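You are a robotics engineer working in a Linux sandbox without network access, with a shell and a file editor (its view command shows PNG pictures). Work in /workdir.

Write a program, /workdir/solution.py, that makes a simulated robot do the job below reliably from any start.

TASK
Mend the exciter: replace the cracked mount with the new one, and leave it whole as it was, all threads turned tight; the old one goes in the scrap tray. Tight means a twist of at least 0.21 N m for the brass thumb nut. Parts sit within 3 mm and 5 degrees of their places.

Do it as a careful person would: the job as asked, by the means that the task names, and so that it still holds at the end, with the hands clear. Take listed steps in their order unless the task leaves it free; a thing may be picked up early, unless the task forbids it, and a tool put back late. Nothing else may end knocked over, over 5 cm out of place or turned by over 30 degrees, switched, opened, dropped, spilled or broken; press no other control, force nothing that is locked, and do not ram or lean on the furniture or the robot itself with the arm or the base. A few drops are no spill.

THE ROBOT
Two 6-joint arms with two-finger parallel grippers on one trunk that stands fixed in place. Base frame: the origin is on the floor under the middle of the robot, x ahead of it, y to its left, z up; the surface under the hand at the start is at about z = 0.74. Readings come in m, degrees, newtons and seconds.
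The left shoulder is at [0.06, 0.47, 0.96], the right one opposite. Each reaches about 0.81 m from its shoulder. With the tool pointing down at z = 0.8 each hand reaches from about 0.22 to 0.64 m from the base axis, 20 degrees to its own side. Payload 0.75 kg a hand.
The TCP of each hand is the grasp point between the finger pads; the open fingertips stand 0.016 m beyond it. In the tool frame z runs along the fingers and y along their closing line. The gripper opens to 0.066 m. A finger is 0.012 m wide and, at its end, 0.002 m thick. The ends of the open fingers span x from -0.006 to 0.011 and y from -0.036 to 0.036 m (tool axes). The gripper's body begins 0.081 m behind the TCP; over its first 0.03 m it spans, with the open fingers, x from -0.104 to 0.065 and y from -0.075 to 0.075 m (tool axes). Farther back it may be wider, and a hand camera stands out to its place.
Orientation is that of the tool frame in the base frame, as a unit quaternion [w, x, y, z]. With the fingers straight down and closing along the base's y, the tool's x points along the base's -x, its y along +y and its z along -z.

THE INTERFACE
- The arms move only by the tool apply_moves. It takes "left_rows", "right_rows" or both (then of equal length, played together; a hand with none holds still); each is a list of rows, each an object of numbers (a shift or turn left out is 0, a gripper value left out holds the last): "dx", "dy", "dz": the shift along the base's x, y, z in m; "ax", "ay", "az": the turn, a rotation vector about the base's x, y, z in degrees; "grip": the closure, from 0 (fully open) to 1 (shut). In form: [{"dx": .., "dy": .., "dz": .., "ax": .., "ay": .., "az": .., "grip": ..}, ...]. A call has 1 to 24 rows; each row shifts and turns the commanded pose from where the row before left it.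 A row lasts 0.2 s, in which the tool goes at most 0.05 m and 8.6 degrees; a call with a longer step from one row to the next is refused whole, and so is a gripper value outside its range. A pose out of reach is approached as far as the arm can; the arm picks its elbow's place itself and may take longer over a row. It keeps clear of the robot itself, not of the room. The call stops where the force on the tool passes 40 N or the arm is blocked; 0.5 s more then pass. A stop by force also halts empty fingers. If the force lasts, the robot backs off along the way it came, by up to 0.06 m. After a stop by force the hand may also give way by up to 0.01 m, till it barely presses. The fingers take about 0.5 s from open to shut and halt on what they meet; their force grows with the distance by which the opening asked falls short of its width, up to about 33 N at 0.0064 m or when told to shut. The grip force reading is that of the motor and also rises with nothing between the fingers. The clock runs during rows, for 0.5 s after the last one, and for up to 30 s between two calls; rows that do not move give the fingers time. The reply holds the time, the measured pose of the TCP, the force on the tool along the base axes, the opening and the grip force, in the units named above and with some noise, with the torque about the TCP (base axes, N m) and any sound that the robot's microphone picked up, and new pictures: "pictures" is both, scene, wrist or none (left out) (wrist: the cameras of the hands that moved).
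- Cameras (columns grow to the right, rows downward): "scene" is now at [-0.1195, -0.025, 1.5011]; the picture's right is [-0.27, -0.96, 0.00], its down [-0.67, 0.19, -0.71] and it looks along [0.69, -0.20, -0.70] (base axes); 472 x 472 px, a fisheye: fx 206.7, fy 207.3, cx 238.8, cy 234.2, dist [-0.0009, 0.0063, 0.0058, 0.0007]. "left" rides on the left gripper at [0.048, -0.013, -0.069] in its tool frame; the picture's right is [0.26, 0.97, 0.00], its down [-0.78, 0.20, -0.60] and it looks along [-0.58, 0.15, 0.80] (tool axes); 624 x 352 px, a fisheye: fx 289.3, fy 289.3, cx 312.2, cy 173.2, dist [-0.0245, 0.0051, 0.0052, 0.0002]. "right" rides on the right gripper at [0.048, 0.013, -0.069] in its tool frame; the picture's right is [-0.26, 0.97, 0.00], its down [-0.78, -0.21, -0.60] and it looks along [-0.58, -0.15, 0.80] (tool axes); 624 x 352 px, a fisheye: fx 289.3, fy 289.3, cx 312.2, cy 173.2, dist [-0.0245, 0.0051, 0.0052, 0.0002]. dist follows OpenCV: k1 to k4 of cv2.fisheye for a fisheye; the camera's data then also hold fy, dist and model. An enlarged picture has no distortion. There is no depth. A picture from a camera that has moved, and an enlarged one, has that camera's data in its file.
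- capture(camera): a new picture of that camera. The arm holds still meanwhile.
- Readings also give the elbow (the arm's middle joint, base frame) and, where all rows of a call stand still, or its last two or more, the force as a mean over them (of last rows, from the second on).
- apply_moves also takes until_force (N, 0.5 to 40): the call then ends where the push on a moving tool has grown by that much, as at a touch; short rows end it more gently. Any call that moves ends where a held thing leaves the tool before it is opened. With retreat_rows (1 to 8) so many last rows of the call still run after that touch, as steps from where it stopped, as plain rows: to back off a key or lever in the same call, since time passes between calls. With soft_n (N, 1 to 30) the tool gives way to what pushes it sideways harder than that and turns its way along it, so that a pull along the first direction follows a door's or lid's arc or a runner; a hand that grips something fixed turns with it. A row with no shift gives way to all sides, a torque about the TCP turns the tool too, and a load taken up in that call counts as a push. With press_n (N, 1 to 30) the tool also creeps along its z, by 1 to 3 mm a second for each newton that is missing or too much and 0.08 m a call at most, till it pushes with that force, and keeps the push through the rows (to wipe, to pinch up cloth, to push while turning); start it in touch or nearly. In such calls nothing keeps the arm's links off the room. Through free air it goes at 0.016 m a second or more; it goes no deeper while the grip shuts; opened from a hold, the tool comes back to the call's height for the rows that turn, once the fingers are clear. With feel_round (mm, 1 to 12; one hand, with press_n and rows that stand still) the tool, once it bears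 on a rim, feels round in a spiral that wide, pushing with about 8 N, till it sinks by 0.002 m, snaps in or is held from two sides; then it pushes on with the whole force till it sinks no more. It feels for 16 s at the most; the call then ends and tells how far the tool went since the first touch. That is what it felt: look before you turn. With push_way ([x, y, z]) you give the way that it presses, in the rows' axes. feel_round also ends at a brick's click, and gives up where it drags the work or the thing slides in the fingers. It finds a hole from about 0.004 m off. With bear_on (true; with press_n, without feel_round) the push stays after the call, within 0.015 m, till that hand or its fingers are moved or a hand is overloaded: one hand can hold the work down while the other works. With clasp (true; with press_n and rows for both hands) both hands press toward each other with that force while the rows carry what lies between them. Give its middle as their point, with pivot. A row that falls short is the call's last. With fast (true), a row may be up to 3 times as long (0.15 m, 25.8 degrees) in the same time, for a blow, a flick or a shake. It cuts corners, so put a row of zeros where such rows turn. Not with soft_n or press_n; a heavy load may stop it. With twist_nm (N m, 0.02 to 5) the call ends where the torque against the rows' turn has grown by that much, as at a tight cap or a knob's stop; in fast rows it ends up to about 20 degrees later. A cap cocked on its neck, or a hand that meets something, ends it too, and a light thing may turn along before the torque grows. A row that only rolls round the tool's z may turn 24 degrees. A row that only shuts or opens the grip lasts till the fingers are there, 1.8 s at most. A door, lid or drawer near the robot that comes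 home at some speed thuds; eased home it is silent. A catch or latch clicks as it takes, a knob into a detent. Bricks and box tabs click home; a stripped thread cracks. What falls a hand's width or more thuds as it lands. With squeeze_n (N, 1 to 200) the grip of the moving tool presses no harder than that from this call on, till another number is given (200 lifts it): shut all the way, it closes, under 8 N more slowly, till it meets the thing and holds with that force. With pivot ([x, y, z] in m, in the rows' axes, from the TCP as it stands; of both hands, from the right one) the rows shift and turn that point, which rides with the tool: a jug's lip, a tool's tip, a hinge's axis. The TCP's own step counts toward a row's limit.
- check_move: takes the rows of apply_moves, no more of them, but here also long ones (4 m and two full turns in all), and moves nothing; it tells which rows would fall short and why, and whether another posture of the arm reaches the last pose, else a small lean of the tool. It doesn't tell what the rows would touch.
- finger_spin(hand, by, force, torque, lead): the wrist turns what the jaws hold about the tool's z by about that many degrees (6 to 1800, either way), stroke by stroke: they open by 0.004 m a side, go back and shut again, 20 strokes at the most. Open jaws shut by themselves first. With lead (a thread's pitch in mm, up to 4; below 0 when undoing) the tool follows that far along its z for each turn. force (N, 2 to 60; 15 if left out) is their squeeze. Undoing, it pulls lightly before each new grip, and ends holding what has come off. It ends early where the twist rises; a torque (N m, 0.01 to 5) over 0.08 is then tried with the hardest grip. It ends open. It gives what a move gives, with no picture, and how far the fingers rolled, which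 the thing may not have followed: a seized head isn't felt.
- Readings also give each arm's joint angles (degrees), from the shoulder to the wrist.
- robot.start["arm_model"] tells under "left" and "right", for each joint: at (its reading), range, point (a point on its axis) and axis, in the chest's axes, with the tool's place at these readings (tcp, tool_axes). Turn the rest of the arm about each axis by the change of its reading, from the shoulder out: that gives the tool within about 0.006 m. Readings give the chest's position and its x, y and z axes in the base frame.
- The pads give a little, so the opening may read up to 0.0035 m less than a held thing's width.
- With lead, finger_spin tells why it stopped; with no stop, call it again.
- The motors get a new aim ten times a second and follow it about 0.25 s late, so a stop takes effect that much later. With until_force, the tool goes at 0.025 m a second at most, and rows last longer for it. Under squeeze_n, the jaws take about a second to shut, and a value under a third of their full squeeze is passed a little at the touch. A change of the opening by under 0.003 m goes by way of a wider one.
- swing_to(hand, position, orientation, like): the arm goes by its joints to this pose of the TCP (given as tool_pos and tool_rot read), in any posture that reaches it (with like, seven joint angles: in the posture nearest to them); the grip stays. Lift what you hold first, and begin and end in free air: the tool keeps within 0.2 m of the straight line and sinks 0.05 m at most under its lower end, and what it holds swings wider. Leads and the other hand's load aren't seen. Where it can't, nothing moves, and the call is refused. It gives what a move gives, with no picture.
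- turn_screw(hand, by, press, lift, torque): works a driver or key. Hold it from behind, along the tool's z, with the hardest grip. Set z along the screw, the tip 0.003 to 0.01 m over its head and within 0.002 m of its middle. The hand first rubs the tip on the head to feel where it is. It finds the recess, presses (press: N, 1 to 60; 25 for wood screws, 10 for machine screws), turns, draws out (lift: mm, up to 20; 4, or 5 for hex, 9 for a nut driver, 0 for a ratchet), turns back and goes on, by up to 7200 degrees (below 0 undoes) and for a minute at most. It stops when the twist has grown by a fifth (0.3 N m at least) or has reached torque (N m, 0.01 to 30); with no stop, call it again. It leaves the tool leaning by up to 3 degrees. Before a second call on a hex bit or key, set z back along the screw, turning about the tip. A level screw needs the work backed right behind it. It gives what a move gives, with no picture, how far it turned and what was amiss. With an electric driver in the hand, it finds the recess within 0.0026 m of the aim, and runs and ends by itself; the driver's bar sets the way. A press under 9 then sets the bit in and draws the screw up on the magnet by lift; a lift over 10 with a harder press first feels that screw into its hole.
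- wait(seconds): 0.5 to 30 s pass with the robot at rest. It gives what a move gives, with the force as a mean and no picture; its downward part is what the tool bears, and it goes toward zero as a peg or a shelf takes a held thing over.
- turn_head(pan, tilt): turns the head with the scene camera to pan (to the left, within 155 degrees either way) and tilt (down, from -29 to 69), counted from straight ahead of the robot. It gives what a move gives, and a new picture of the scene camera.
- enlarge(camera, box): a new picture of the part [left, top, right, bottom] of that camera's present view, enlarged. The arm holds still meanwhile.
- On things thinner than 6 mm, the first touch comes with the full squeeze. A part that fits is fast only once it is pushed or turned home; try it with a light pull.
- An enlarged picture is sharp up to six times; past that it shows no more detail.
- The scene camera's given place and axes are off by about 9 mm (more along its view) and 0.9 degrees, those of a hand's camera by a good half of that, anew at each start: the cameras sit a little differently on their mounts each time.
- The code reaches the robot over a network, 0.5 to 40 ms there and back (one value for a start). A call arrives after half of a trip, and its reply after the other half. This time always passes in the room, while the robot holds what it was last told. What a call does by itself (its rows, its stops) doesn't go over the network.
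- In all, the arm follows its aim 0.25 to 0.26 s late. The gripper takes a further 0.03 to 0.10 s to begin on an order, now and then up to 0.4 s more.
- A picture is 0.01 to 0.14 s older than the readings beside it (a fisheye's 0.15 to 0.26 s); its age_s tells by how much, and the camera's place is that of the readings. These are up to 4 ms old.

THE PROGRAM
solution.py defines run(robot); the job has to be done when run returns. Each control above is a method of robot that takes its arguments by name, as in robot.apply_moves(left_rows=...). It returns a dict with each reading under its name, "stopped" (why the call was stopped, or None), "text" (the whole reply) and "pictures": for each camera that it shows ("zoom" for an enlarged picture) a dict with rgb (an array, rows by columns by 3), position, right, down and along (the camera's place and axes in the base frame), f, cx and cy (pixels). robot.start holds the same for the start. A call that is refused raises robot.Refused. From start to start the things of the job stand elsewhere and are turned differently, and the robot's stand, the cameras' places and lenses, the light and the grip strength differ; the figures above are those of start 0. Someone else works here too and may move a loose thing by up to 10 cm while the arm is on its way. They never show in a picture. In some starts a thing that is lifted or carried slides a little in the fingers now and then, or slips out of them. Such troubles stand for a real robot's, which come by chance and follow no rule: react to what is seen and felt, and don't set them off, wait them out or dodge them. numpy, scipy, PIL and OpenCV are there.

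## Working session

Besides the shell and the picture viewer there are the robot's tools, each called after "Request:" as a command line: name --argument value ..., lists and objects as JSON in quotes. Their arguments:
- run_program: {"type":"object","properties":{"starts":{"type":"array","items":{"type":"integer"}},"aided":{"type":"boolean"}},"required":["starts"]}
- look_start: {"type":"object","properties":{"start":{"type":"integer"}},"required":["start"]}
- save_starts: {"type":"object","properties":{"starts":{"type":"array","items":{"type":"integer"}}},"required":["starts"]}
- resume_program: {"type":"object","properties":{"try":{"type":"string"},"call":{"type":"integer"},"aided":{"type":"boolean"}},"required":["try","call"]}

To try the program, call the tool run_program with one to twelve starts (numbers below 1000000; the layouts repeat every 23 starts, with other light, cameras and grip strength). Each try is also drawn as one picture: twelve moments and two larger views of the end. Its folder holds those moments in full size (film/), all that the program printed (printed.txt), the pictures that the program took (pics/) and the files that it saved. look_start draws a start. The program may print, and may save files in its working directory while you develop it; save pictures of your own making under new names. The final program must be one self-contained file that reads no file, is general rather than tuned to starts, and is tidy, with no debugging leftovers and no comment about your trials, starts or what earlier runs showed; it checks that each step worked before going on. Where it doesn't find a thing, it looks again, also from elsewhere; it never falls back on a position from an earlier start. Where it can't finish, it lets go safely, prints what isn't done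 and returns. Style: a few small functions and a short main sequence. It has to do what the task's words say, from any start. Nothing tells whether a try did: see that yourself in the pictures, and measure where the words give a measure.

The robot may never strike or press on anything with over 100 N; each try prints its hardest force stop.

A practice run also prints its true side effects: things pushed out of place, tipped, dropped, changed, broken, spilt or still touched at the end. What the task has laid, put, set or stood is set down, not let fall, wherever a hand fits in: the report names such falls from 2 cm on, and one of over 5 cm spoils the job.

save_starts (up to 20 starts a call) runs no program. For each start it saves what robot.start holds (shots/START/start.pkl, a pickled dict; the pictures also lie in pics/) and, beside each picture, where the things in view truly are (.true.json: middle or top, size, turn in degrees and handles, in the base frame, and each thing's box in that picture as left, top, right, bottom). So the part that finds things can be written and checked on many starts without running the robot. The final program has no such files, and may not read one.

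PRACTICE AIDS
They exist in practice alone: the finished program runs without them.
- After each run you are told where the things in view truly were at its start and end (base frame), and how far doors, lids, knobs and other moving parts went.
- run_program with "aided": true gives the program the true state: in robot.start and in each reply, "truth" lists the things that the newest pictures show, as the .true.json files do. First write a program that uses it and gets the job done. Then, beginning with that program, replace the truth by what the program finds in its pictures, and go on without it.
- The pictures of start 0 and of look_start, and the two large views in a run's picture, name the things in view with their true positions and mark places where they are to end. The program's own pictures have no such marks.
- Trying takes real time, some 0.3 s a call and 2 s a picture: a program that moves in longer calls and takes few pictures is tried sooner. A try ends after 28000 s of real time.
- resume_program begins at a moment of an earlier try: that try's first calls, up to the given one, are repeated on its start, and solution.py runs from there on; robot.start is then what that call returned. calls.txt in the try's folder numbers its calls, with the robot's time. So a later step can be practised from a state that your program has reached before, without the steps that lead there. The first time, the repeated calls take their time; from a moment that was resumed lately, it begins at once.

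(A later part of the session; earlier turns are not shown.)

```bash
cd /workdir/dev; cat p1_geom.py p2_view.py p3_parts.py
```

```text
import cv2
import numpy as np
from scipy.spatial import ConvexHull
from scipy.spatial.transform import Rotation

# ---------------------------------------------------------------- poses (4 x 4, metres and degrees)


def turn(vector):
    return Rotation.from_rotvec(vector, degrees=True).as_matrix()


def angles(matrix):
    return Rotation.from_matrix(matrix[:3, :3]).as_rotvec(degrees=True)


def pose(place=(0, 0, 0), axes=np.eye(3)):
    matrix = np.eye(4)
    matrix[:3, :3], matrix[:3, 3] = axes, place
    return matrix


def carry(frame, points):
    return np.asarray(points) @ frame[:3, :3].T + frame[:3, 3]


def nudged(frame, step):
    """The frame shifted by step[:3] and turned about its origin by step[3:], both in the outer axes."""
    return pose(frame[:3, 3] + step[:3], turn(step[3:]) @ frame[:3, :3])


def raised(frame, height):
    return pose(frame[:3, 3] + [0, 0, height], frame[:3, :3])


def heading_of(vector):
    return np.degrees(np.arctan2(vector[1], vector[0]))


def tilt_of(frame):
    return np.degrees(np.arccos(np.clip(frame[2, 2], -1, 1)))


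def offset(frame, origin):
    """The step that takes origin to frame."""
    return np.r_[frame[:3, 3] - origin[:3, 3], angles(frame[:3, :3] @ origin[:3, :3].T)]


inv, norm = np.linalg.inv, np.linalg.norm


class Solid:
    """A convex piece of a thing, given by its corners."""

    def __init__(self, corners, drawn=True):
        hull = ConvexHull(corners)
        self.drawn = drawn
        self.planes, face = np.unique(hull.equations.round(6) + 0.0, axis=0, return_inverse=True)
        edges = [(*np.delete(simplex, k), face[i], face[j]) for i, simplex in enumerate(hull.simplices)
                 for k, j in enumerate(hull.neighbors[i]) if face[i] < face[j]]
        edges = np.array(edges)
        self.ends, self.sides = hull.points[edges[:, :2]], edges[:, 2:]
        self.sharp = np.einsum("ij,ij->i", *self.planes[self.sides.T, :3]) < 0.8

    def outline(self, eye):
        """The edges that face the eye: the silhouette and the creases."""
        facing = (self.planes @ np.r_[eye, 1] > 0)[self.sides].sum(1)
        return self.ends[(facing == 1) | (facing == 2) & self.sharp]

    def hides(self, eye, points, skin=0.0003):
        start = self.planes @ np.r_[eye, 1] + skin
        slope = (points - eye) @ self.planes[:, :3].T
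        cross = -start / np.where(np.abs(slope) < 1e-12, 1e-12, slope)
        enter = np.where(slope < 0, cross, 0).max(1)
        return enter < np.where(slope >= 0, cross, 1).min(1).clip(max=1)


def box(x, y, low, high, at=(0, 0)):
    return Solid([(at[0] + a * x / 2, at[1] + b * y / 2, z) for a in (-1, 1) for b in (-1, 1) for z in (low, high)])


def lathe(*rings, at=(0, 0), lying=None):
    """A round solid through rings of (radius, height); lying puts its axis along y at that height."""
    spoke = np.linspace(0, 2 * np.pi, 32, endpoint=False)
    points = np.array([(at[0] + r * np.cos(a), at[1] + r * np.sin(a), h) for r, h in rings for a in spoke])
    return Solid(points if lying is None else points[:, [0, 2, 1]] + [0, 0, lying])


class View:
    """One picture, with its lens and its edges."""

    def __init__(self, picture):
        self.rgb = picture["rgb"]
        self.focal = np.array([picture["f"], picture.get("fy", picture["f"])])
        self.centre, self.dist = np.array([picture["cx"], picture["cy"]]), picture.get("dist")
        axes = np.array([picture["right"], picture["down"], picture["along"]]).T
        self.pose = pose(picture["position"], Rotation.from_matrix(axes).as_matrix())
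        self.lab = cv2.cvtColor(self.rgb.astype(np.float32) / 255, cv2.COLOR_RGB2Lab)
        smooth = cv2.GaussianBlur(self.lab, (0, 0), 0.8)
        gx, gy = cv2.Sobel(smooth, -1, 1, 0, scale=0.125), cv2.Sobel(smooth, -1, 0, 1, scale=0.125)
        self.slopes = np.dstack([gx, gy])
        field = np.dstack([(gx * gx - gy * gy).sum(2), 2 * (gx * gy).sum(2)])
        self.field = field / (norm(field, axis=2, keepdims=True) + 3.0 ** 2)

    def project(self, points):
        """Pixels of points given in the camera's frame."""
        flat, depth = points[..., :2], points[..., 2:]
        if self.dist is None:
            return flat / np.maximum(depth, 1e-4) * self.focal + self.centre
        radius = norm(flat, axis=-1, keepdims=True) + 1e-12
        theta = np.arctan2(radius, depth)
        return flat / radius * theta * np.polyval([*self.dist[::-1], 1], theta ** 2) * self.focal + self.centre

    def sample(self, image, pixels):
        pixels = np.float32(pixels)
        return cv2.remap(image, pixels[..., 0], pixels[..., 1], cv2.INTER_LINEAR)

    def contour(self, things, screens=(), spacing=3.0):
        """Points and directions along the visible edges of things, a list of (solids, frame)."""
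        eye, points, ways = self.pose[:3, 3], [], []
        for solids, frame in things:
            ends = carry(frame, np.vstack([s.outline(carry(inv(frame), eye)) for s in solids if s.drawn]))
            span = ends[:, 1] - ends[:, 0]
            sight = ends.mean(1) - eye
            seen = norm(np.cross(span, sight), axis=1) / (sight ** 2).sum(1) * self.focal[0]
            mark = np.arange(0.5, seen.sum() / spacing) * spacing
            edge = np.searchsorted(np.cumsum(seen), mark)
            points.append(ends[edge, 1] - span[edge] * ((np.cumsum(seen)[edge] - mark) / seen[edge])[:, None])
            ways.append(span[edge] / norm(span[edge], axis=1, keepdims=True))
        points, ways = np.vstack(points), np.vstack(ways)
        local = carry(inv(self.pose), points)
        pixels = self.project(local)
        keep = (pixels > 3).all(1) & (pixels < np.array(self.rgb.shape[1::-1]) - 4).all(1)
        keep &= local[:, 2] > 0.5 * norm(local, axis=1)
        points, ways = points[keep], ways[keep]
        for solids, frame in [*things, *screens]:
            back = inv(frame)
            for solid in solids:
                keep = ~solid.hides(carry(back, eye), carry(back, points))
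                points, ways = points[keep], ways[keep]
        return points, ways

    def flow(self, points, ways, pivot):
        """Pixels of edge points, the edges' normals, and how the pixels move with a step about the pivot."""
        back = inv(self.pose)
        pixels = self.project(carry(back, points))
        shift = np.stack([self.project(carry(back, points + 1e-5 * e)) - pixels for e in np.eye(3)], -1) / 1e-5
        along = np.einsum("nij,nj->ni", shift, ways)
        normals = along[:, ::-1] * [1, -1] / norm(along, axis=1, keepdims=True)
        return pixels, normals, np.concatenate([shift, np.radians(np.cross((points - pivot)[:, None], shift))], 2)

    def search(self, pixels, normals, motion, spread):
        """The step, within about spread, that lays most of the contour on edges."""
        rng = np.random.default_rng(0)
        double = np.c_[normals[:, 0] ** 2 - normals[:, 1] ** 2, 2 * normals.prod(1)]
        motion = motion @ spread
        steps = rng.normal(size=(3000, 6))
        steps[0] = 0
        across = np.einsum("ni,nij->nj", normals, motion)
        reach = np.sqrt((across ** 2).sum(1).mean())
        blur = max(reach / 3, 1.5)
        while True:
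            field = cv2.GaussianBlur(self.field, (0, 0), blur)
            shape = np.linalg.cholesky(inv(across.T @ across / len(across) / blur ** 2 + 4 * np.eye(6)))
            for _ in range(4):
                found = self.sample(field, pixels + (steps @ motion.reshape(-1, 6).T).reshape(len(steps), -1, 2))
                score = found.reshape(len(steps), -1) @ double.ravel() / len(pixels) * (1 - 0.01 * (steps ** 2).sum(1))
                best = steps[np.argsort(-score)[:60]]
                steps = np.vstack([best, np.repeat(best, 10, 0) + rng.normal(size=(600, 6)) @ shape.T * 0.5])
            if blur <= 1.5:
                return spread @ best[0]
            blur = max(blur / 1.7, 1.5)

    def nearest_edges(self, pixels, normals, reach):
        """How far along each normal the nearest clear edge lies, and how clear it is (0 to 1)."""
        marks = np.arange(-reach - 1, reach + 1.1, 0.5)
        line = pixels[:, None] + marks[:, None] * normals[:, None]
        slope = sum(self.sample(self.slopes[..., 3 * k:3 * k + 3], line) * normals[:, None, None, k] for k in (0, 1))
        size = norm(slope, axis=2)
        left, middle, right = size[:, :-2], size[:, 1:-1], size[:, 2:]
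        merit = np.sqrt(middle) * ((middle > left) & (middle >= right)) * np.exp(-(marks[1:-1] / reach) ** 2)
        rows, peak = np.arange(len(pixels)), merit.argmax(1)
        left, middle, right = left[rows, peak], middle[rows, peak], right[rows, peak]
        finer = 0.25 * (right - left) / np.maximum(2 * middle - left - right, 1e-6)
        return marks[peak + 1] + finer.clip(-0.3, 0.3), (merit.max(1) > 0) * middle ** 2 / (middle ** 2 + 1.5 ** 2)

    def fit(self, things, frame, spread, screens=()):
        """Where things that ride on one frame are: the frame, its covariance and the share of matching edges.

        The frame is sought within spread: six standard deviations, or a matrix of them.
        """
        spread = np.diag(spread) if np.ndim(spread) == 1 else spread
        guess, information, share = frame, inv(spread @ spread.T), 0.0
        prior = information
        for reach in (None, None, 4, 3, 2, 2):
            points, ways = self.contour([(solids, frame @ place) for solids, place in things], screens)
            if len(points) < 12:
                return guess, inv(prior), 0.0
            pixels, normals, motion = self.flow(points, ways, frame[:3, 3])
            if reach is None:
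                some = slice(None, None, len(points) // 300 + 1)
                width = spread if frame is guess else spread / 4
                frame = nudged(frame, self.search(pixels[some], normals[some], motion[some], width))
                continue
            miss, clear = self.nearest_edges(pixels, normals, reach)
            across, step = np.einsum("ni,nij->nj", normals, motion), np.zeros(6)
            for _ in range(6):
                match = clear / (1 + ((miss - across @ step) / (0.3 * reach)) ** 2) ** 2
                information = across.T * (0.5 * match) @ across + prior
                step = np.linalg.solve(information, across.T @ (0.5 * match * miss) - prior @ offset(frame, guess))
            frame, share = nudged(frame, step), np.mean(clear * (np.abs(miss - across @ step) < 1))
        return frame, inv(information), share


# ---------------------------------------------------------------- shapes, each standing on its own origin

def finger(side):
    """The wedge at the end of a finger and the rest of it, with the inner face of the tip at y = 0."""
    wedge = [(-2.6, 0, 16), (7.6, 0, 16), (-2.6, 2.2, 16), (7.2, 2.2, 16),
             (-18.4, 4.4, -28.7), (16, 4.4, -28.7), (-18.4, 20.7, -28.7), (16.4, 20.7, -28.7)]
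    root = [(x, y, z) for z, xs, ys in ((-26, (-19, 17), (3, 21)), (-45, (-26, 30), (4, 28)), (-80, (-28, 30), (4, 28)))
            for x in xs for y in ys]
    scale = np.array([1, side, 1]) / 1000
    return [Solid(wedge * scale), Solid(root * scale, drawn=False)]


FINGERS = {side: finger(side) for side in (1, -1)}
STUDS = {"left": 0.078, "right": -0.078}
STUD_TOP = 0.079
SEATS = {"mount": 0.014, "platform": 0.038, "bush": 0.046, "nut": 0.061}
SHAPES = {
    "board": [box(0.27, 0.66, -0.012, 0, at=(0.035, 0))],
    "bed": [box(0.1, 0.23, 0, 0.0136),
            *[lathe((0.004, 0.014), (0.004, 0.0778), (0.003, STUD_TOP), at=(0, y)) for y in STUDS.values()]],
    "nut": [lathe((0.008, 0), (0.008, 0.005)), lathe((0.0148, 0.005), (0.0148, 0.015))],
    "bush": [lathe((0.015, 0), (0.015, 0.015))],
    "mount": [lathe((0.02, 0), (0.02, 0.024))],
    "platform": [box(0.052, 0.2, 0, 0.008), box(0.03, 0.034, 0.008, 0.018),
                 lathe((0.019, -0.022), (0.021, -0.02), (0.021, 0.02), (0.019, 0.022), lying=0.034),
                 lathe((0.012, -0.032), (0.012, 0.032), lying=0.028)],
    "tray": [*[box(0.003, 0.12, 0, 0.03, at=(x, 0)) for x in (-0.0485, 0.0485)],
             *[box(0.1, 0.003, 0, 0.03, at=(0, y)) for y in (-0.0585, 0.0585)]],
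}


class Part:
    """A thing with its place on whatever carries it: the bed, a hand or, with None, the bench."""

    def __init__(self, kind, place, on=None):
        self.kind, self.place, self.on = kind, place, on

    def frame(self):
        return self.place if self.on is None else self.on.frame() @ self.place

    def set(self, frame, on):
        self.place, self.on = frame if on is None else inv(on.frame()) @ frame, on

    def thing(self):
        return SHAPES[self.kind], self.frame()

    def distance(self, points):
        """For each of its solids, how far the points are from it at least."""
        local = carry(inv(self.frame()), points)
        return np.array([(local @ s.planes[:, :3].T + s.planes[:, 3]).max(1) for s in SHAPES[self.kind]])
```

```bash
cd /workdir/dev; cat p4_hand.py dbg.py
```

```text
# ---------------------------------------------------------------- the arms

OPEN = 0.066
TIP = np.array([0.002, 0, 0.016])
DOWN = np.diag([-1.0, 1.0, -1.0])
FRICTION = np.array([0.12, 1.3, 0.6, 0.25, 0.4, 0.25])
LIGHT = [0, 3, 4, 5]


class Hand:
    """One arm. Its poses are in the bed's frame, corrected by what its camera has seen."""

    def __init__(self, robot, side, base):
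        self.robot, self.side, self.base = robot, side, base
        model, chest = robot.start["arm_model"][side], np.array(robot.start["chest position"])
        self.used = np.any(model["axis"], axis=1)
        self.home, self.pivots = np.array(model["at"])[self.used], np.array(model["point"])[self.used] + chest
        self.axes = np.array(model["axis"])[self.used]
        self.axes /= norm(self.axes, axis=1, keepdims=True)
        self.tool = pose(model["tcp"] + chest, Rotation.from_matrix(np.transpose(model["tool_axes"])).as_matrix())
        self.error = np.zeros(18)
        self.doubt = np.diag(np.square([1, 0.7, 0.7, 2.5, 2.5, 3.5, 0.015, 0.015, 0.012, 0.1, 0.1, 1.5,
                                        0.0015, 0.001, 0.0015, 0.3, 0.3, 0.3]))
        self.rising, self.lags = np.zeros(6, bool), np.array([0, -0.3, -0.65, 0, 0, 0]) + [FRICTION, -FRICTION]
        self.read(robot.start)
        self.order, self.camera = self.reading, None

    def chain(self, joints):
        """The tool's pose at these joint angles, and its step for a degree of each joint."""
        link, axes, pivots = np.eye(4), [], []
        for axis, pivot, matrix in zip(self.axes, self.pivots, turn(self.axes * (joints - self.home)[:, None])):
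            axes.append(link[:3, :3] @ axis)
            pivots.append(carry(link, pivot))
            link = link @ pose(pivot - matrix @ pivot, matrix)
        tool = link @ self.tool
        return tool, np.vstack([np.radians(np.cross(axes, tool[:3, 3] - np.array(pivots))).T, np.transpose(axes)])

    def solve(self, goal, joints):
        for _ in range(40):
            tool, jacobian = self.chain(joints)
            step = np.linalg.solve(jacobian, offset(goal, tool))
            joints = joints + step / max(1, np.abs(step).max() / 10)
            if np.abs(step).max() < 1e-3:
                return joints
        raise Trouble(f"a pose is out of the {self.side} arm's reach")

    def frame(self, error=None):
        """Where the tool is."""
        error = self.error if error is None else error
        return nudged(self.base, error[6:12]) @ self.chain(self.joints + error[:6])[0] @ nudged(np.eye(4), error[12:])

    def joints_for(self, goal, near):
        goal = inv(nudged(self.base, self.error[6:12])) @ goal @ inv(nudged(np.eye(4), self.error[12:]))
        return self.solve(goal, near + self.error[:6]) - self.error[:6]

    def read(self, reply):
        w, x, y, z = reply[f"{self.side}_tool_rot"]
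        self.reading = pose(reply[f"{self.side}_tool_pos"], Rotation.from_quat([x, y, z, w]).as_matrix())
        self.joints = self.solve(self.reading, np.array(reply[f"{self.side}_joint angles"])[self.used])
        self.gap, self.reply = reply[f"{self.side}_finger_gap"], reply
        return reply

    def play(self, orders, **options):
        """Command the arm through a list of poses and gaps. False if the call was stopped."""
        rows = []
        for order in orders:
            if np.ndim(order) == 0:
                rows.append({"grip": float(np.clip(1 - order / OPEN, 0, 1))})
                continue
            step = offset(order, self.order).round(7)
            rolls = norm(step[:3]) < 1e-6 and norm(np.cross(step[3:], order[:3, 2])) < 1e-3
            count = int(max(norm(step[:3]) / 0.045, norm(step[3:]) / (23 if rolls else 8.2))) + 1
            rows += [dict(zip(("dx", "dy", "dz", "ax", "ay", "az"), (step / count).tolist()))] * count
            self.order = order
        for first in range(0, len(rows), 24):
            if self.read(self.robot.apply_moves(**{f"{self.side}_rows": rows[first:first + 24]}, **options))["stopped"]:
                note("STOPPED", self.reply["stopped"])
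                self.order = self.reading
                return False
        return True

    def move(self, goal, pace=0.025, free=True, **options):
        """Go straight to a pose, ending slowly. Each joint is led by the lag that its friction causes."""
        start, joints, orders = self.frame(), self.joints, []
        step = offset(goal, start)
        length, left = max(norm(step[:3]), norm(step[3:]) / 280), [0]
        while left[-1] < length:
            left.append(left[-1] + min(pace, 0.001 + 0.6 * left[-1]))
        for share in 1 - np.array(left[-2::-1]) / left[-1]:
            joints, last = self.joints_for(nudged(start, step * share), joints), joints
            self.rising = np.where(np.abs(joints - last) > 0.005, joints > last, self.rising)
            orders.append(self.chain(joints + np.where(self.rising, *self.lags))[0])
        done = self.play(orders + orders[-1:], **options)
        if done and free:
            self.lags += np.where([self.rising, ~self.rising], 0.4, 0.25) * (joints - self.joints).clip(-1, 1)
        return done

    def settle(self, goal, within, tries=5):
        """Centre the tool over a pose with the light joints only: the heavy ones move in jerks."""
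        for _ in range(tries):
            miss = offset(goal, self.frame())
            if norm(miss[:2]) < within:
                return True
            jacobian = self.chain(self.joints)[1][:, LIGHT]
            weights = np.array([1000, 1000, 0, 0.3, 0.3, 0.3])
            miss = np.r_[self.base[:3, :3].T @ miss[:3], 0, 0, 0]
            step = np.linalg.lstsq(jacobian * weights[:, None], miss * weights, rcond=0.01)[0]
            order = self.joints + self.lags.mean(0)
            order[LIGHT] += step + np.sign(step) * FRICTION[LIGHT]
            aim = self.joints[LIGHT] + step
            self.play([self.chain(order)[0]] * 2)
            self.lags[:, LIGHT] += 0.4 * (aim - self.joints[LIGHT]).clip(-0.5, 0.5)
        return False

    def relax(self):
        """Take all push off the joints, so that the arm rests where it is."""
        self.play([self.chain(self.joints + self.lags.mean(0))[0]])

    def rolled(self, degrees):
        """The arm's command, turned about the hand's own axis."""
        return self.order @ pose(axes=turn([0, 0, degrees]))

    def grip(self, gap, **options):
        self.play([gap, self.order], **options)
        return self.gap

    def fingers(self, tool):
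        return [(FINGERS[side], tool @ pose((0, side * self.gap / 2, 0))) for side in (1, -1)]

    def calibrate(self):
        """Find the camera's place on the hand from the open fingers in its picture."""
        view = View(self.robot.capture(camera=self.side)["pictures"][self.side])
        view.pose = self.nominal = inv(self.reading) @ view.pose
        tool, _, share = view.fit(self.fingers(np.eye(4)), np.eye(4), [0.006, 0.004, 0.007, 0.3, 0.3, 0.3])
        self.camera = inv(tool) @ view.pose
        return share

    def look(self, things, screens=()):
        """Take a picture and learn from the known things in it where the hand is."""
        self.read(self.robot.apply_moves(**{f"{self.side}_rows": [{}]}, pictures="wrist"))
        view, tool = View(self.reply["pictures"][self.side]), self.frame()
        view.pose = tool @ self.camera
        sizes = np.sqrt(np.diag(self.doubt)) / 100
        effect = np.transpose([offset(self.frame(self.error + e), tool) for e in np.diag(sizes)]) / sizes
        self.doubt[12:, 12:] += np.diag(np.square([0.0003] * 3 + [0.05] * 3))
        prior = effect @ self.doubt @ effect.T
        room = np.linalg.cholesky(prior + np.diag(np.square([0.0015] * 3 + [0.4] * 3)))
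        anchor = pose(tool[:3, 3])
        found, blur, share = view.fit([(solids, inv(anchor) @ frame) for solids, frame in things], anchor, room,
                                      [*self.fingers(tool), *screens])
        seen = offset(anchor @ inv(found) @ tool, tool)
        if share > 0.45:
            gain = self.doubt @ effect.T @ inv(prior + blur)
            self.error, self.doubt = self.error + gain @ seen, self.doubt - gain @ effect @ self.doubt
        view.pose, view.share = self.frame() @ self.camera, share
        note("look", self.side, seen * MM, share)
        return view

    def shoulder(self):
        return carry(self.base, self.pivots[1])

    def bearing(self, point):
        return heading_of(point - self.shoulder())

    def distance(self, point):
        return norm((point - self.shoulder())[..., :2], axis=-1)

    def stretch(self, tool):
        """How far the wrist is from the shoulder."""
        return norm(carry(tool, [0, 0, -0.2]) - self.shoulder())

    def bend(self, tool):
        """By how many degrees the hand points down more steeply than the forearm."""
        arm = carry(tool, [0, 0, -0.2]) - self.shoulder()
        forearm = np.arctan2(arm[2], norm(arm[:2])) - np.arccos(min(norm(arm) / 0.606, 1))
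        return np.degrees(forearm + np.arctan2(-tool[2, 2], tool[:2, 2] @ arm[:2] / norm(arm[:2])))


class Trouble(Exception):
    """A step has not worked."""


def tool_at(point, heading, lean):
    """The tool's pose with the middle of the fingertips at a point, leaning back from a heading."""
    axes = turn([0, 0, heading]) @ turn([0, -lean, 0]) @ DOWN
    return pose(point - axes @ TIP, axes)


def hand_points(gap):
    """Points on the fingers, the camera and the near end of the gripper's body, in the tool's frame."""
    fingers = [(x, side * (gap * 500 + y), 16 - d) for d in (0, 8, 16, 25, 35, 45, 60) for side in (1, -1)
               for x in (-3 - 0.35 * d, 2, 8 + 0.2 * d) for y in (0.1 * d, 2 + 0.41 * d)]
    camera = [(x, y, -55) for x in (30, 50, 70) for y in (-35, -12, 12, 35)]
    body = [(x, y, -81) for x in range(-100, 71, 17) for y in range(-75, 76, 15)]
    return np.array(fingers + camera + body) / 1000


import pickle, os, time
np.set_printoptions(precision=4, suppress=True, linewidth=170)
MM = np.array([1e3, 1e3, 1e3, 1, 1, 1])
def fmt(a):
    if isinstance(a, np.ndarray): return '['+' '.join('%.1f' % x for x in a.ravel())+']'
    return '%.2f' % a if isinstance(a, float) else str(a)
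def note(*a): print(' '.join(map(fmt, a)))
class Log:
    def __init__(s, robot): s.r = robot; s.log = []; s.start = robot.start; s.Refused = robot.Refused
    def __getattr__(s, name):
        if name.startswith('__'): raise AttributeError(name)
        def f(**kw):
            out = getattr(s.r, name)(**kw)
            rec = {k: v for k, v in out.items() if k != 'pictures'}
            rec['pictures'] = {c: {a: b for a, b in p.items() if a != 'rgb'} for c, p in (out.get('pictures') or {}).items()}
            s.log.append((name, kw, rec))
            return out
        return f
    def save(s): pickle.dump(s.log, open('log.pkl', 'wb'))
def truebed(o):
    t = [t for t in o['truth'] if t['name'] == 'exciter bed'][0]
    return pose([*t['centre'][:2], 0.752], turn([0, 0, t['yaw']+90]))
def extra(o): return [l for l in o['text'].split('\n') if not l.startswith(('left', 'right', 'chest', 'head', 'clock'))]
def st(h, tag=''):
    o = h.reply; note(tag, h.side[0], 'tip', carry(h.frame(), [0.0025, 0, 0.016])*1e3, 'z', h.frame()[:2, 2]*57.3, 'F', np.array(o[h.side+'_contact_force']), 'Tz', o[h.side+'_ft_torque'][2], 'gap', h.gap*1e3, o[h.side+'_gripper_force'], 'q6 %.0f t %.1f' % (h.joints[5], o['clock']), extra(o) or '')
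def snap(name, v, things, screens=(), k=1.25):
    im = cv2.resize(v.rgb[..., ::-1], None, fx=k, fy=k, interpolation=cv2.INTER_CUBIC)
    if things:
        P, _ = v.contour(things, screens, spacing=4.0)
        for u in v.project(carry(inv(v.pose), P)): cv2.circle(im, tuple(int(x) for x in ((u+.5)*k-.5)*16), 12, (0, 0, 255), -1, cv2.LINE_AA, 4)
    cv2.imwrite(f'{name}.png', im)
def tr(o, name, base):
    return [(carry(base, t['centre'])*1e3).round(0).astype(int).tolist()+[int(t['yaw']), t['tilt']] for t in o.get('truth', []) if t['name'] == name and 'centre' in t]
def dump(name, hands, parts):
    idx = lambda on: None if on is None else ('hand', on.side) if isinstance(on, Hand) else ('part', [k for k in parts if parts[k] is on][0])
    pickle.dump(({h.side: {k: v for k, v in h.__dict__.items() if k not in ('robot', 'reply')} for h in hands}, {k: (p.kind, p.place, idx(p.on)) for k, p in parts.items()}), open(name+'.pkl', 'wb'))
    note('CHECKPOINT', name, 'calls', len(hands[0].robot.log), 't', max(h.reply['clock'] for h in hands))
def undump(f, r):
    H, P = pickle.load(open(f, 'rb')); hands = {}
    for s, d in H.items():
        h = hands[s] = Hand.__new__(Hand); h.__dict__.update(d); h.robot = r; h.read(r.start)
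    parts = {k: Part(kind, place) for k, (kind, place, on) in P.items()}
    for k, (_, _, on) in P.items(): parts[k].on = None if on is None else (hands if on[0] == 'hand' else parts)[on[1]]
    return hands, parts
TRACE = []
_out = open('notes.txt', 'w', buffering=1)
def note(*a): _out.write(' '.join(map(fmt, a))+'\n')
```

```bash
cd /workdir/dev; cat x2.py e11.py t7.py
```

```text
# kind: height of the fingertips on it, its width, squeeze
GRIPS = {"nut": (0.006, 0.03, 15), "bush": (0.006, 0.03, 15), "mount": (0.013, 0.04, 15), "platform": (0.024, 0.042, 200)}
ROOM = 0.014
FLAT = [.003, .003, .0003, .05, .05, 1]
HELD = [.002, .002, .002, 3, 3, 1]


def setup(r):
    base = inv(truebed(r.start)); hands = {s: Hand(r, s, base) for s in STUDS}
    bed = Part('bed', pose()); P = {'board': Part('board', pose()), 'bed': bed, 'platform': Part('platform', pose((0, 0, .038)), bed), 'tray': Part('tray', pose((-.025, -.245, 0)))}
    for s, y in STUDS.items():
        for k in ('mount', 'bush', 'nut'): P[s+' '+k] = Part(k, pose((0, y, SEATS[k])), bed)
    m = [t for t in r.start['truth'] if t['name'] == 'mount' and t['centre'][2] < 0.772][0]; R = turn([0, -m['tilt'], 0])
    P['new mount'] = Part('mount', pose(carry(base, m['centre'])-R @ [0, 0, .012], R))
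    for h in hands.values(): note('cal', h.calibrate())
    return hands, P


class Job:
    def __init__(self, hands, parts):
        self.hands, self.parts, self.bed = hands, parts, parts['bed']
        self.n = 0

    def shot(self, view, tag):
        self.n += 1; snap(f's{self.n:02}_{tag}', view, [p.thing() for p in self.parts.values()], view.hand.fingers(view.hand.frame()))

    def others(self, *parts):
        return [p for p in self.parts.values() if p not in parts]

    def look(self, hand, *unsure):
        unsure = [*unsure, *[p for p in self.parts.values() if isinstance(p.on, Hand)]]
        view = hand.look([p.thing() for p in self.others(*unsure)], [p.thing() for p in unsure])
        view.hand = hand
        return view

    def locate(self, view, part, spread):
        group = [p for p in self.parts.values() if part in (p, p.on)]
        frame, _, share = view.fit([(SHAPES[p.kind], inv(part.frame()) @ p.frame()) for p in group], part.frame(), spread,
                                   [*view.hand.fingers(view.hand.frame()), *[p.thing() for p in self.others(*group)]])
        note('  locate', part.kind, offset(frame, part.frame())*MM, '->', frame[:3, 3]*1e3, share)
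        if share > 0.4:
            part.set(frame, part.on)
        return share > 0.4

    def use(self, hand):
        """Clear the way for a hand."""
        for other in self.hands.values():
            side = np.sign(STUDS[other.side])
            rest = tool_at(carry(other.base, [0.33, 0.36 * side, 0.95]), -20 * side, 0)
            if other is not hand and norm(offset(rest, other.frame())[:3]) > 0.03:
                other.move(rest, pace=0.04)
        return hand

    def stance(self, hand, part, point, leans, headings=None):
        """The heading and lean that reach a point and keep the hand clear of other things, with their cost."""
        points, options = hand_points(GRIPS[part.kind][1] + ROOM), []
        bearing = hand.bearing(point)
        for heading in bearing + np.arange(-60, 61, 15) if headings is None else headings:
            for lean in leans:
                tool = tool_at(point, heading, lean)
                gaps = np.concatenate([p.distance(carry(tool, points)).min(1) for p in self.others(part)])
                stretch = hand.stretch(raised(tool, max(0.03, 0.11 - point[2])))
                cost = (((0.012 - gaps).clip(0) / 0.004) ** 2).sum() + (max(stretch - 0.575, 0) / 0.005) ** 2
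                cost += (max(25 - hand.bend(tool), 0) / 4) ** 2
                options.append((cost + ((heading - bearing) / 45) ** 2, heading, lean))
        return min(options)

    def travel(self, hand, goal, part=None):
        """Go to a pose over the top of everything."""
        floor = 0.11 + (0 if part is None else hand.frame()[2, 3] - part.frame()[2, 3] - 0.016) + 0.016
        for frame in (hand.frame(), goal):
            if frame[2, 3] < floor - 0.005:
                hand.move(raised(frame, floor - frame[2, 3]))
        hand.move(goal)

    def reach_for(self, hand, part, goal):
        """Lower the open fingers round a part; goal gives the tool's pose from the part's frame."""
        hand.grip(GRIPS[part.kind][1] + ROOM, squeeze_n=200)
        top = 0.038 if part.kind == 'platform' else 0.018
        for height in (top + 0.03, top):
            (self.travel if height > top else Hand.move)(hand, raised(goal(), height))
            view = self.look(hand, *[part] * (part.on is None))
            self.locate(view, part.on or part, FLAT if tilt_of(part.frame()) < 5 else [.003, .003, .002, 4, 4, 1])
        self.shot(view, 'over')
        hand.settle(goal(), 0.0015)
        for _ in range(3):
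            hand.move(goal(), pace=0.008)
            miss = offset(goal(), hand.frame()); note('  miss', miss*MM)
            if abs(miss[2]) < 0.0028:
                break
            hand.move(raised(goal(), 0.012))
        hand.settle(goal(), 0.0012); st(hand, 'at')

    def take(self, hand, part, heading, lean):
        height, width, squeeze = GRIPS[part.kind]
        self.reach_for(hand, part, lambda: tool_at(carry(part.frame(), [0, 0, height]), heading, lean))
        hand.relax()
        hand.play([0, hand.order, hand.order], squeeze_n=squeeze); st(hand, 'shut')
        rise = STUD_TOP + 0.012 - part.frame()[2, 3] if part.on else 0.02
        start = hand.frame(); part.set(part.frame(), hand)
        for height in (0.015, rise):
            hand.move(raised(start, height), pace=0.008, free=height == rise); st(hand, 'lift')
            if hand.frame()[2, 3] < start[2, 3] + height - 0.009: raise Trouble('stuck')
        view = self.look(hand); self.locate(view, part, HELD); self.shot(view, 'held'); note('  inhand', offset(inv(part.place), pose(axes=DOWN))*MM)

    def holding(self, hand, part, place, heading):
        """The tool's pose that holds the part upright at a place."""
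        axes = inv(part.place)[:3, :3]
        if part.kind == 'platform':
            return place @ inv(part.place)
        return pose(place[:3, 3], turn([0, 0, heading - heading_of(-axes[:, 0])])) @ inv(part.place)

    def put(self, hand, part, place, heading):
        self.travel(hand, raised(self.holding(hand, part, place, heading), 0.02), part)
        view = self.look(hand); self.locate(view, part, HELD)
        hand.move(raised(self.holding(hand, part, place, heading), -0.004), pace=0.006, free=False); st(hand, 'down'); note('  part', offset(part.frame(), place)[:3]*1e3, tilt_of(part.frame()))
        frame = part.frame()
        part.set(pose([*frame[:2, 3], place[2, 3]], turn([0, 0, heading_of(frame[:3, 0])])), None)
        self.let_go(hand, part); view = self.look(hand, part); self.locate(view, part, FLAT); self.shot(view, 'put')

    def let_go(self, hand, part):
        hand.relax(); hand.grip(GRIPS[part.kind][1] + ROOM)
        hand.move(raised(hand.frame(), 0.045 if part.kind == 'platform' else 0.03), pace=0.01)

    def spot(self, part, hands, near):
        """A free place on the board within reach."""
        grid = np.array([(x, y, 0.008) for x in np.arange(-0.08, 0.125, 0.01) for y in np.arange(-0.3, 0.301, 0.01)])
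        cost = 10 * norm(grid - near, axis=1)
        for y in np.linspace(-0.08, 0.08, 5) if part.kind == 'platform' else [0]:
            gaps = np.vstack([p.distance(grid + [0, y, 0]) for p in self.others(part, self.parts['board'])]).min(0)
            cost += ((0.06 - gaps).clip(0) / 0.015) ** 2 + 100 * (np.abs(grid[:, 1] + y) > 0.301)
        cost += ((-0.05 - grid[:, 0]).clip(0) / 0.02) ** 2
        for hand in hands:
            cost += ((hand.distance(grid) - 0.6).clip(0) / 0.02) ** 2
        return pose(grid[cost.argmin()] * [1, 1, 0])

    def plan(self, part, place):
        options = []
        for hand in self.hands.values():
            for lean in (10, 15, 20, 25, 30):
                ends = [self.stance(hand, part, carry(frame, [0, 0, GRIPS[part.kind][0]]), [lean], [heading_of(frame[:3, 0]) - 90 * np.sign(STUDS[hand.side])] if part.kind == 'platform' else None) for frame in (part.frame(), place)]
                options.append((ends[0][0] + ends[1][0] + abs(lean - 18) / 5, hand.side, lean, ends[0][1], ends[1][1]))
        note('PLAN', part.kind, place[:3, 3]*1e3, *min(options))
        return min(options)

    def nearer(self, part):
        return min(self.hands.values(), key=lambda hand: hand.distance(part.frame()[:3, 3]))

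    def park(self, part, place=None, hands=None):
        place = self.spot(part, hands or [self.nearer(part)], part.frame()[:3, 3]) if place is None else place
        _, side, lean, first, last = self.plan(part, place)
        hand = self.use(self.hands[side])
        self.take(hand, part, first, lean); self.put(hand, part, place, last)

    def stand_up(self, part):
        hand, frame = self.use(self.nearer(part)), part.frame()
        lean = min(tilt_of(frame), 18)
        place = self.spot(part, [hand], frame[:3, 3])
        self.take(hand, part, heading_of(-frame[:2, 2]), lean)
        self.put(hand, part, place, self.stance(hand, part, place[:3, 3] + [0, 0, 0.013], [lean - tilt_of(frame)])[1])

    def bring(self, part, place):
        if self.plan(part, place)[0] > 25:
            self.park(part, hands=list(self.hands.values()))

    def scrap(self, part):
        place = self.parts['tray'].frame() @ pose((0, 0, .004))
        self.bring(part, place); self.park(part, place)

    def fit_on(self, part, y, rise=0.0):
        seat = SEATS[part.kind] + rise
        self.bring(part, self.bed.frame() @ pose((0, y, STUD_TOP)))
        _, side, lean, first, last = self.plan(part, self.bed.frame() @ pose((0, y, STUD_TOP)))
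        hand = self.use(self.hands[side]); self.take(hand, part, first, lean)
        def goal(height):
            return self.holding(hand, part, self.bed.frame() @ pose((0, y, height)), last)
        def where(tag):
            local = inv(self.bed.frame()) @ part.frame(); st(hand, tag); note('  part', (local[:3, 3] - [0, y, STUD_TOP])*1e3, local[:2, 2]*57.3, heading_of(local[:2, 0])); return local[2, 3]
        self.travel(hand, goal(STUD_TOP + 0.022), part)
        for height in (0.008, None):
            view = self.look(hand); self.locate(view, self.bed, FLAT); self.locate(view, part, HELD)
            if height: hand.move(goal(STUD_TOP + height))
        self.shot(view, 'aim')
        hand.settle(goal(STUD_TOP), 0.0008); where('aimed')
        hand.move(goal(STUD_TOP - 0.01), pace=0.004, free=False)
        middle = hand.order
        for radius in (0.003, 0.005, 0.007, 0.009):
            if where('try') < STUD_TOP - 0.004: break
            spokes = np.arange(12) * np.pi / 4
            hand.play([nudged(middle, radius * np.array([np.cos(a), np.sin(a), 0, 0, 0, (part.kind == 'platform') * 200 * np.sin(1.5 * a)])) for a in spokes] + [middle] * 2)
        else:
            raise Trouble('not in')
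        hand.move(goal(seat - 0.004), pace=0.006, free=False); where('seated')
        part.set(self.bed.frame() @ pose((0, y, seat)), self.bed)
        self.let_go(hand, part); view = self.look(hand, part); self.locate(view, self.bed, FLAT); self.locate(view, part, [.001, .001, .003, 1, 1, .5]); self.shot(view, 'on')
        part.place = pose((0, y, seat))

    def nut_pose(self, nut, hand):
        point = carry(nut.frame(), [0, 0, 0.007])
        tools = [tool_at(point, hand.bearing(point), lean) for lean in range(0, 30)]
        return next(tool for tool in tools if hand.stretch(raised(tool, 0.05)) < 0.598) @ pose((0.001, 0, 0))

    def stroke(self, hand, degrees, squeeze):
        middle, back, ahead = hand.order, hand.rolled(-degrees / 2), hand.rolled(degrees / 2)
        return hand.play([back, back, 0, middle, ahead, ahead, 0.039, middle], squeeze_n=squeeze)

    def spin(self, hand, nut, way):
        """Run the nut along its thread till it goes no farther."""
        for k in range(12):
            last, goal = nut.place[2, 3], self.nut_pose(nut, hand)
            span = 300 if tilt_of(goal @ pose(axes=DOWN)) < 7 else 90
            misses = []
            for _ in range(round(500 / span)):
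                miss = offset(goal, hand.frame())[:3]; misses.append(miss)
                hand.play([nudged(hand.order, np.r_[0.6 * miss, 0, 0, 0])])
                self.stroke(hand, way * span, 8)
            view = self.look(hand, nut); self.locate(view, self.bed, FLAT); self.locate(view, nut, [.0003, .0003, .002, .3, .3, .1]); st(hand, 'spun'); note('  misses', np.array(misses).T*1e3)
            nut.place = pose([0, np.sign(nut.place[1, 3]) * 0.078, nut.place[2, 3]])
            if k > 0 and (last - nut.place[2, 3]) * way < 0.0006: break

    def undo(self, nut):
        hand = self.use(self.nearer(nut)); self.reach_for(hand, nut, lambda: self.nut_pose(nut, hand)); hand.relax()
        self.stroke(hand, -40, 200)
        self.spin(hand, nut, -1)

    def tighten(self, nut):
        hand = self.use(self.nearer(nut)); self.reach_for(hand, nut, lambda: self.nut_pose(nut, hand)); hand.relax()
        self.spin(hand, nut, 1)
        middle = hand.order
        for k in range(6):
            hand.play([hand.rolled(-15), 0, hand.rolled(-15)], squeeze_n=200); st(hand, 'tight0')
            done = hand.play([hand.rolled(1.5 * i) for i in range(1, 21)], twist_nm=0.3); st(hand, 'tight1')
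            hand.play([0.04, middle])
            if not done: break
        self.let_go(hand, nut)
def run(robot):
    r = Log(robot); hands, P = setup(r); J = Job(hands, P); H = list(hands.values())
    try:
        for s in ('right', 'left'):
            J.undo(P[s+' nut']); J.park(P[s+' nut']); J.park(P[s+' bush'])
        dump('bare', H, P)
        J.park(P['platform'])
        dump('off', H, P)
        J.scrap(P['left mount'])
        dump('scrapped', H, P)
        if tilt_of(P['new mount'].frame()) > 8: J.stand_up(P['new mount'])
        J.fit_on(P['new mount'], 0.078)
        dump('mounted', H, P)
        J.fit_on(P['platform'], 0)
        dump('platform', H, P)
        for s in ('left', 'right'):
            J.fit_on(P[s+' bush'], STUDS[s]); J.fit_on(P[s+' nut'], STUDS[s], 0.0075); dump('nut'+s, H, P); J.tighten(P[s+' nut'])
        dump('done', H, P)
        J.use(None)
    except Exception as e:
        import traceback; print(traceback.format_exc()[-400:])
    finally:
        r.save()
from vt import *
exec(open('p4_hand.py').read())
import sys
class R: pass
run,start,side,t0,t1=sys.argv[1],sys.argv[2],sys.argv[3],float(sys.argv[4]),float(sys.argv[5])
r=R(); r.start=pickle.load(open(f'../shots/{start}/start.pkl','rb')); h=Hand(r,side,np.eye(4)); order=h.reading.copy()
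for name,kw,o in pickle.load(open(run+'/log.pkl','rb')):
    if side+'_tool_pos' not in o: continue
    rows=kw.get(side+'_rows',[]); tot=np.zeros(6)
    for row in rows:
        s=np.array([row.get(k,0) for k in ('dx','dy','dz','ax','ay','az')],float); order=nudged(order,s); tot+=s
    last=h.joints; h.read(o)
    if o['stopped']: order=h.reading
    if tot.any() and t0<o['clock']<t1:
        try: lag=h.solve(order,h.joints)-h.joints
        except Exception: lag=np.zeros(6)
        f=lambda a,k=1:' '.join('%6.*f'%(k,x) for x in a)
        print('%6.1f %2d cmd'%(o['clock'],len(rows)),f(tot[:3]*1e3),'pos',f(h.reading[:3,3]*1e3),'dq',f((h.joints-last)[[1,2,4]]),'lag',f(lag),'q3 %.0f'%h.joints[2],'F',f(o[side+'_contact_force'],0))
```

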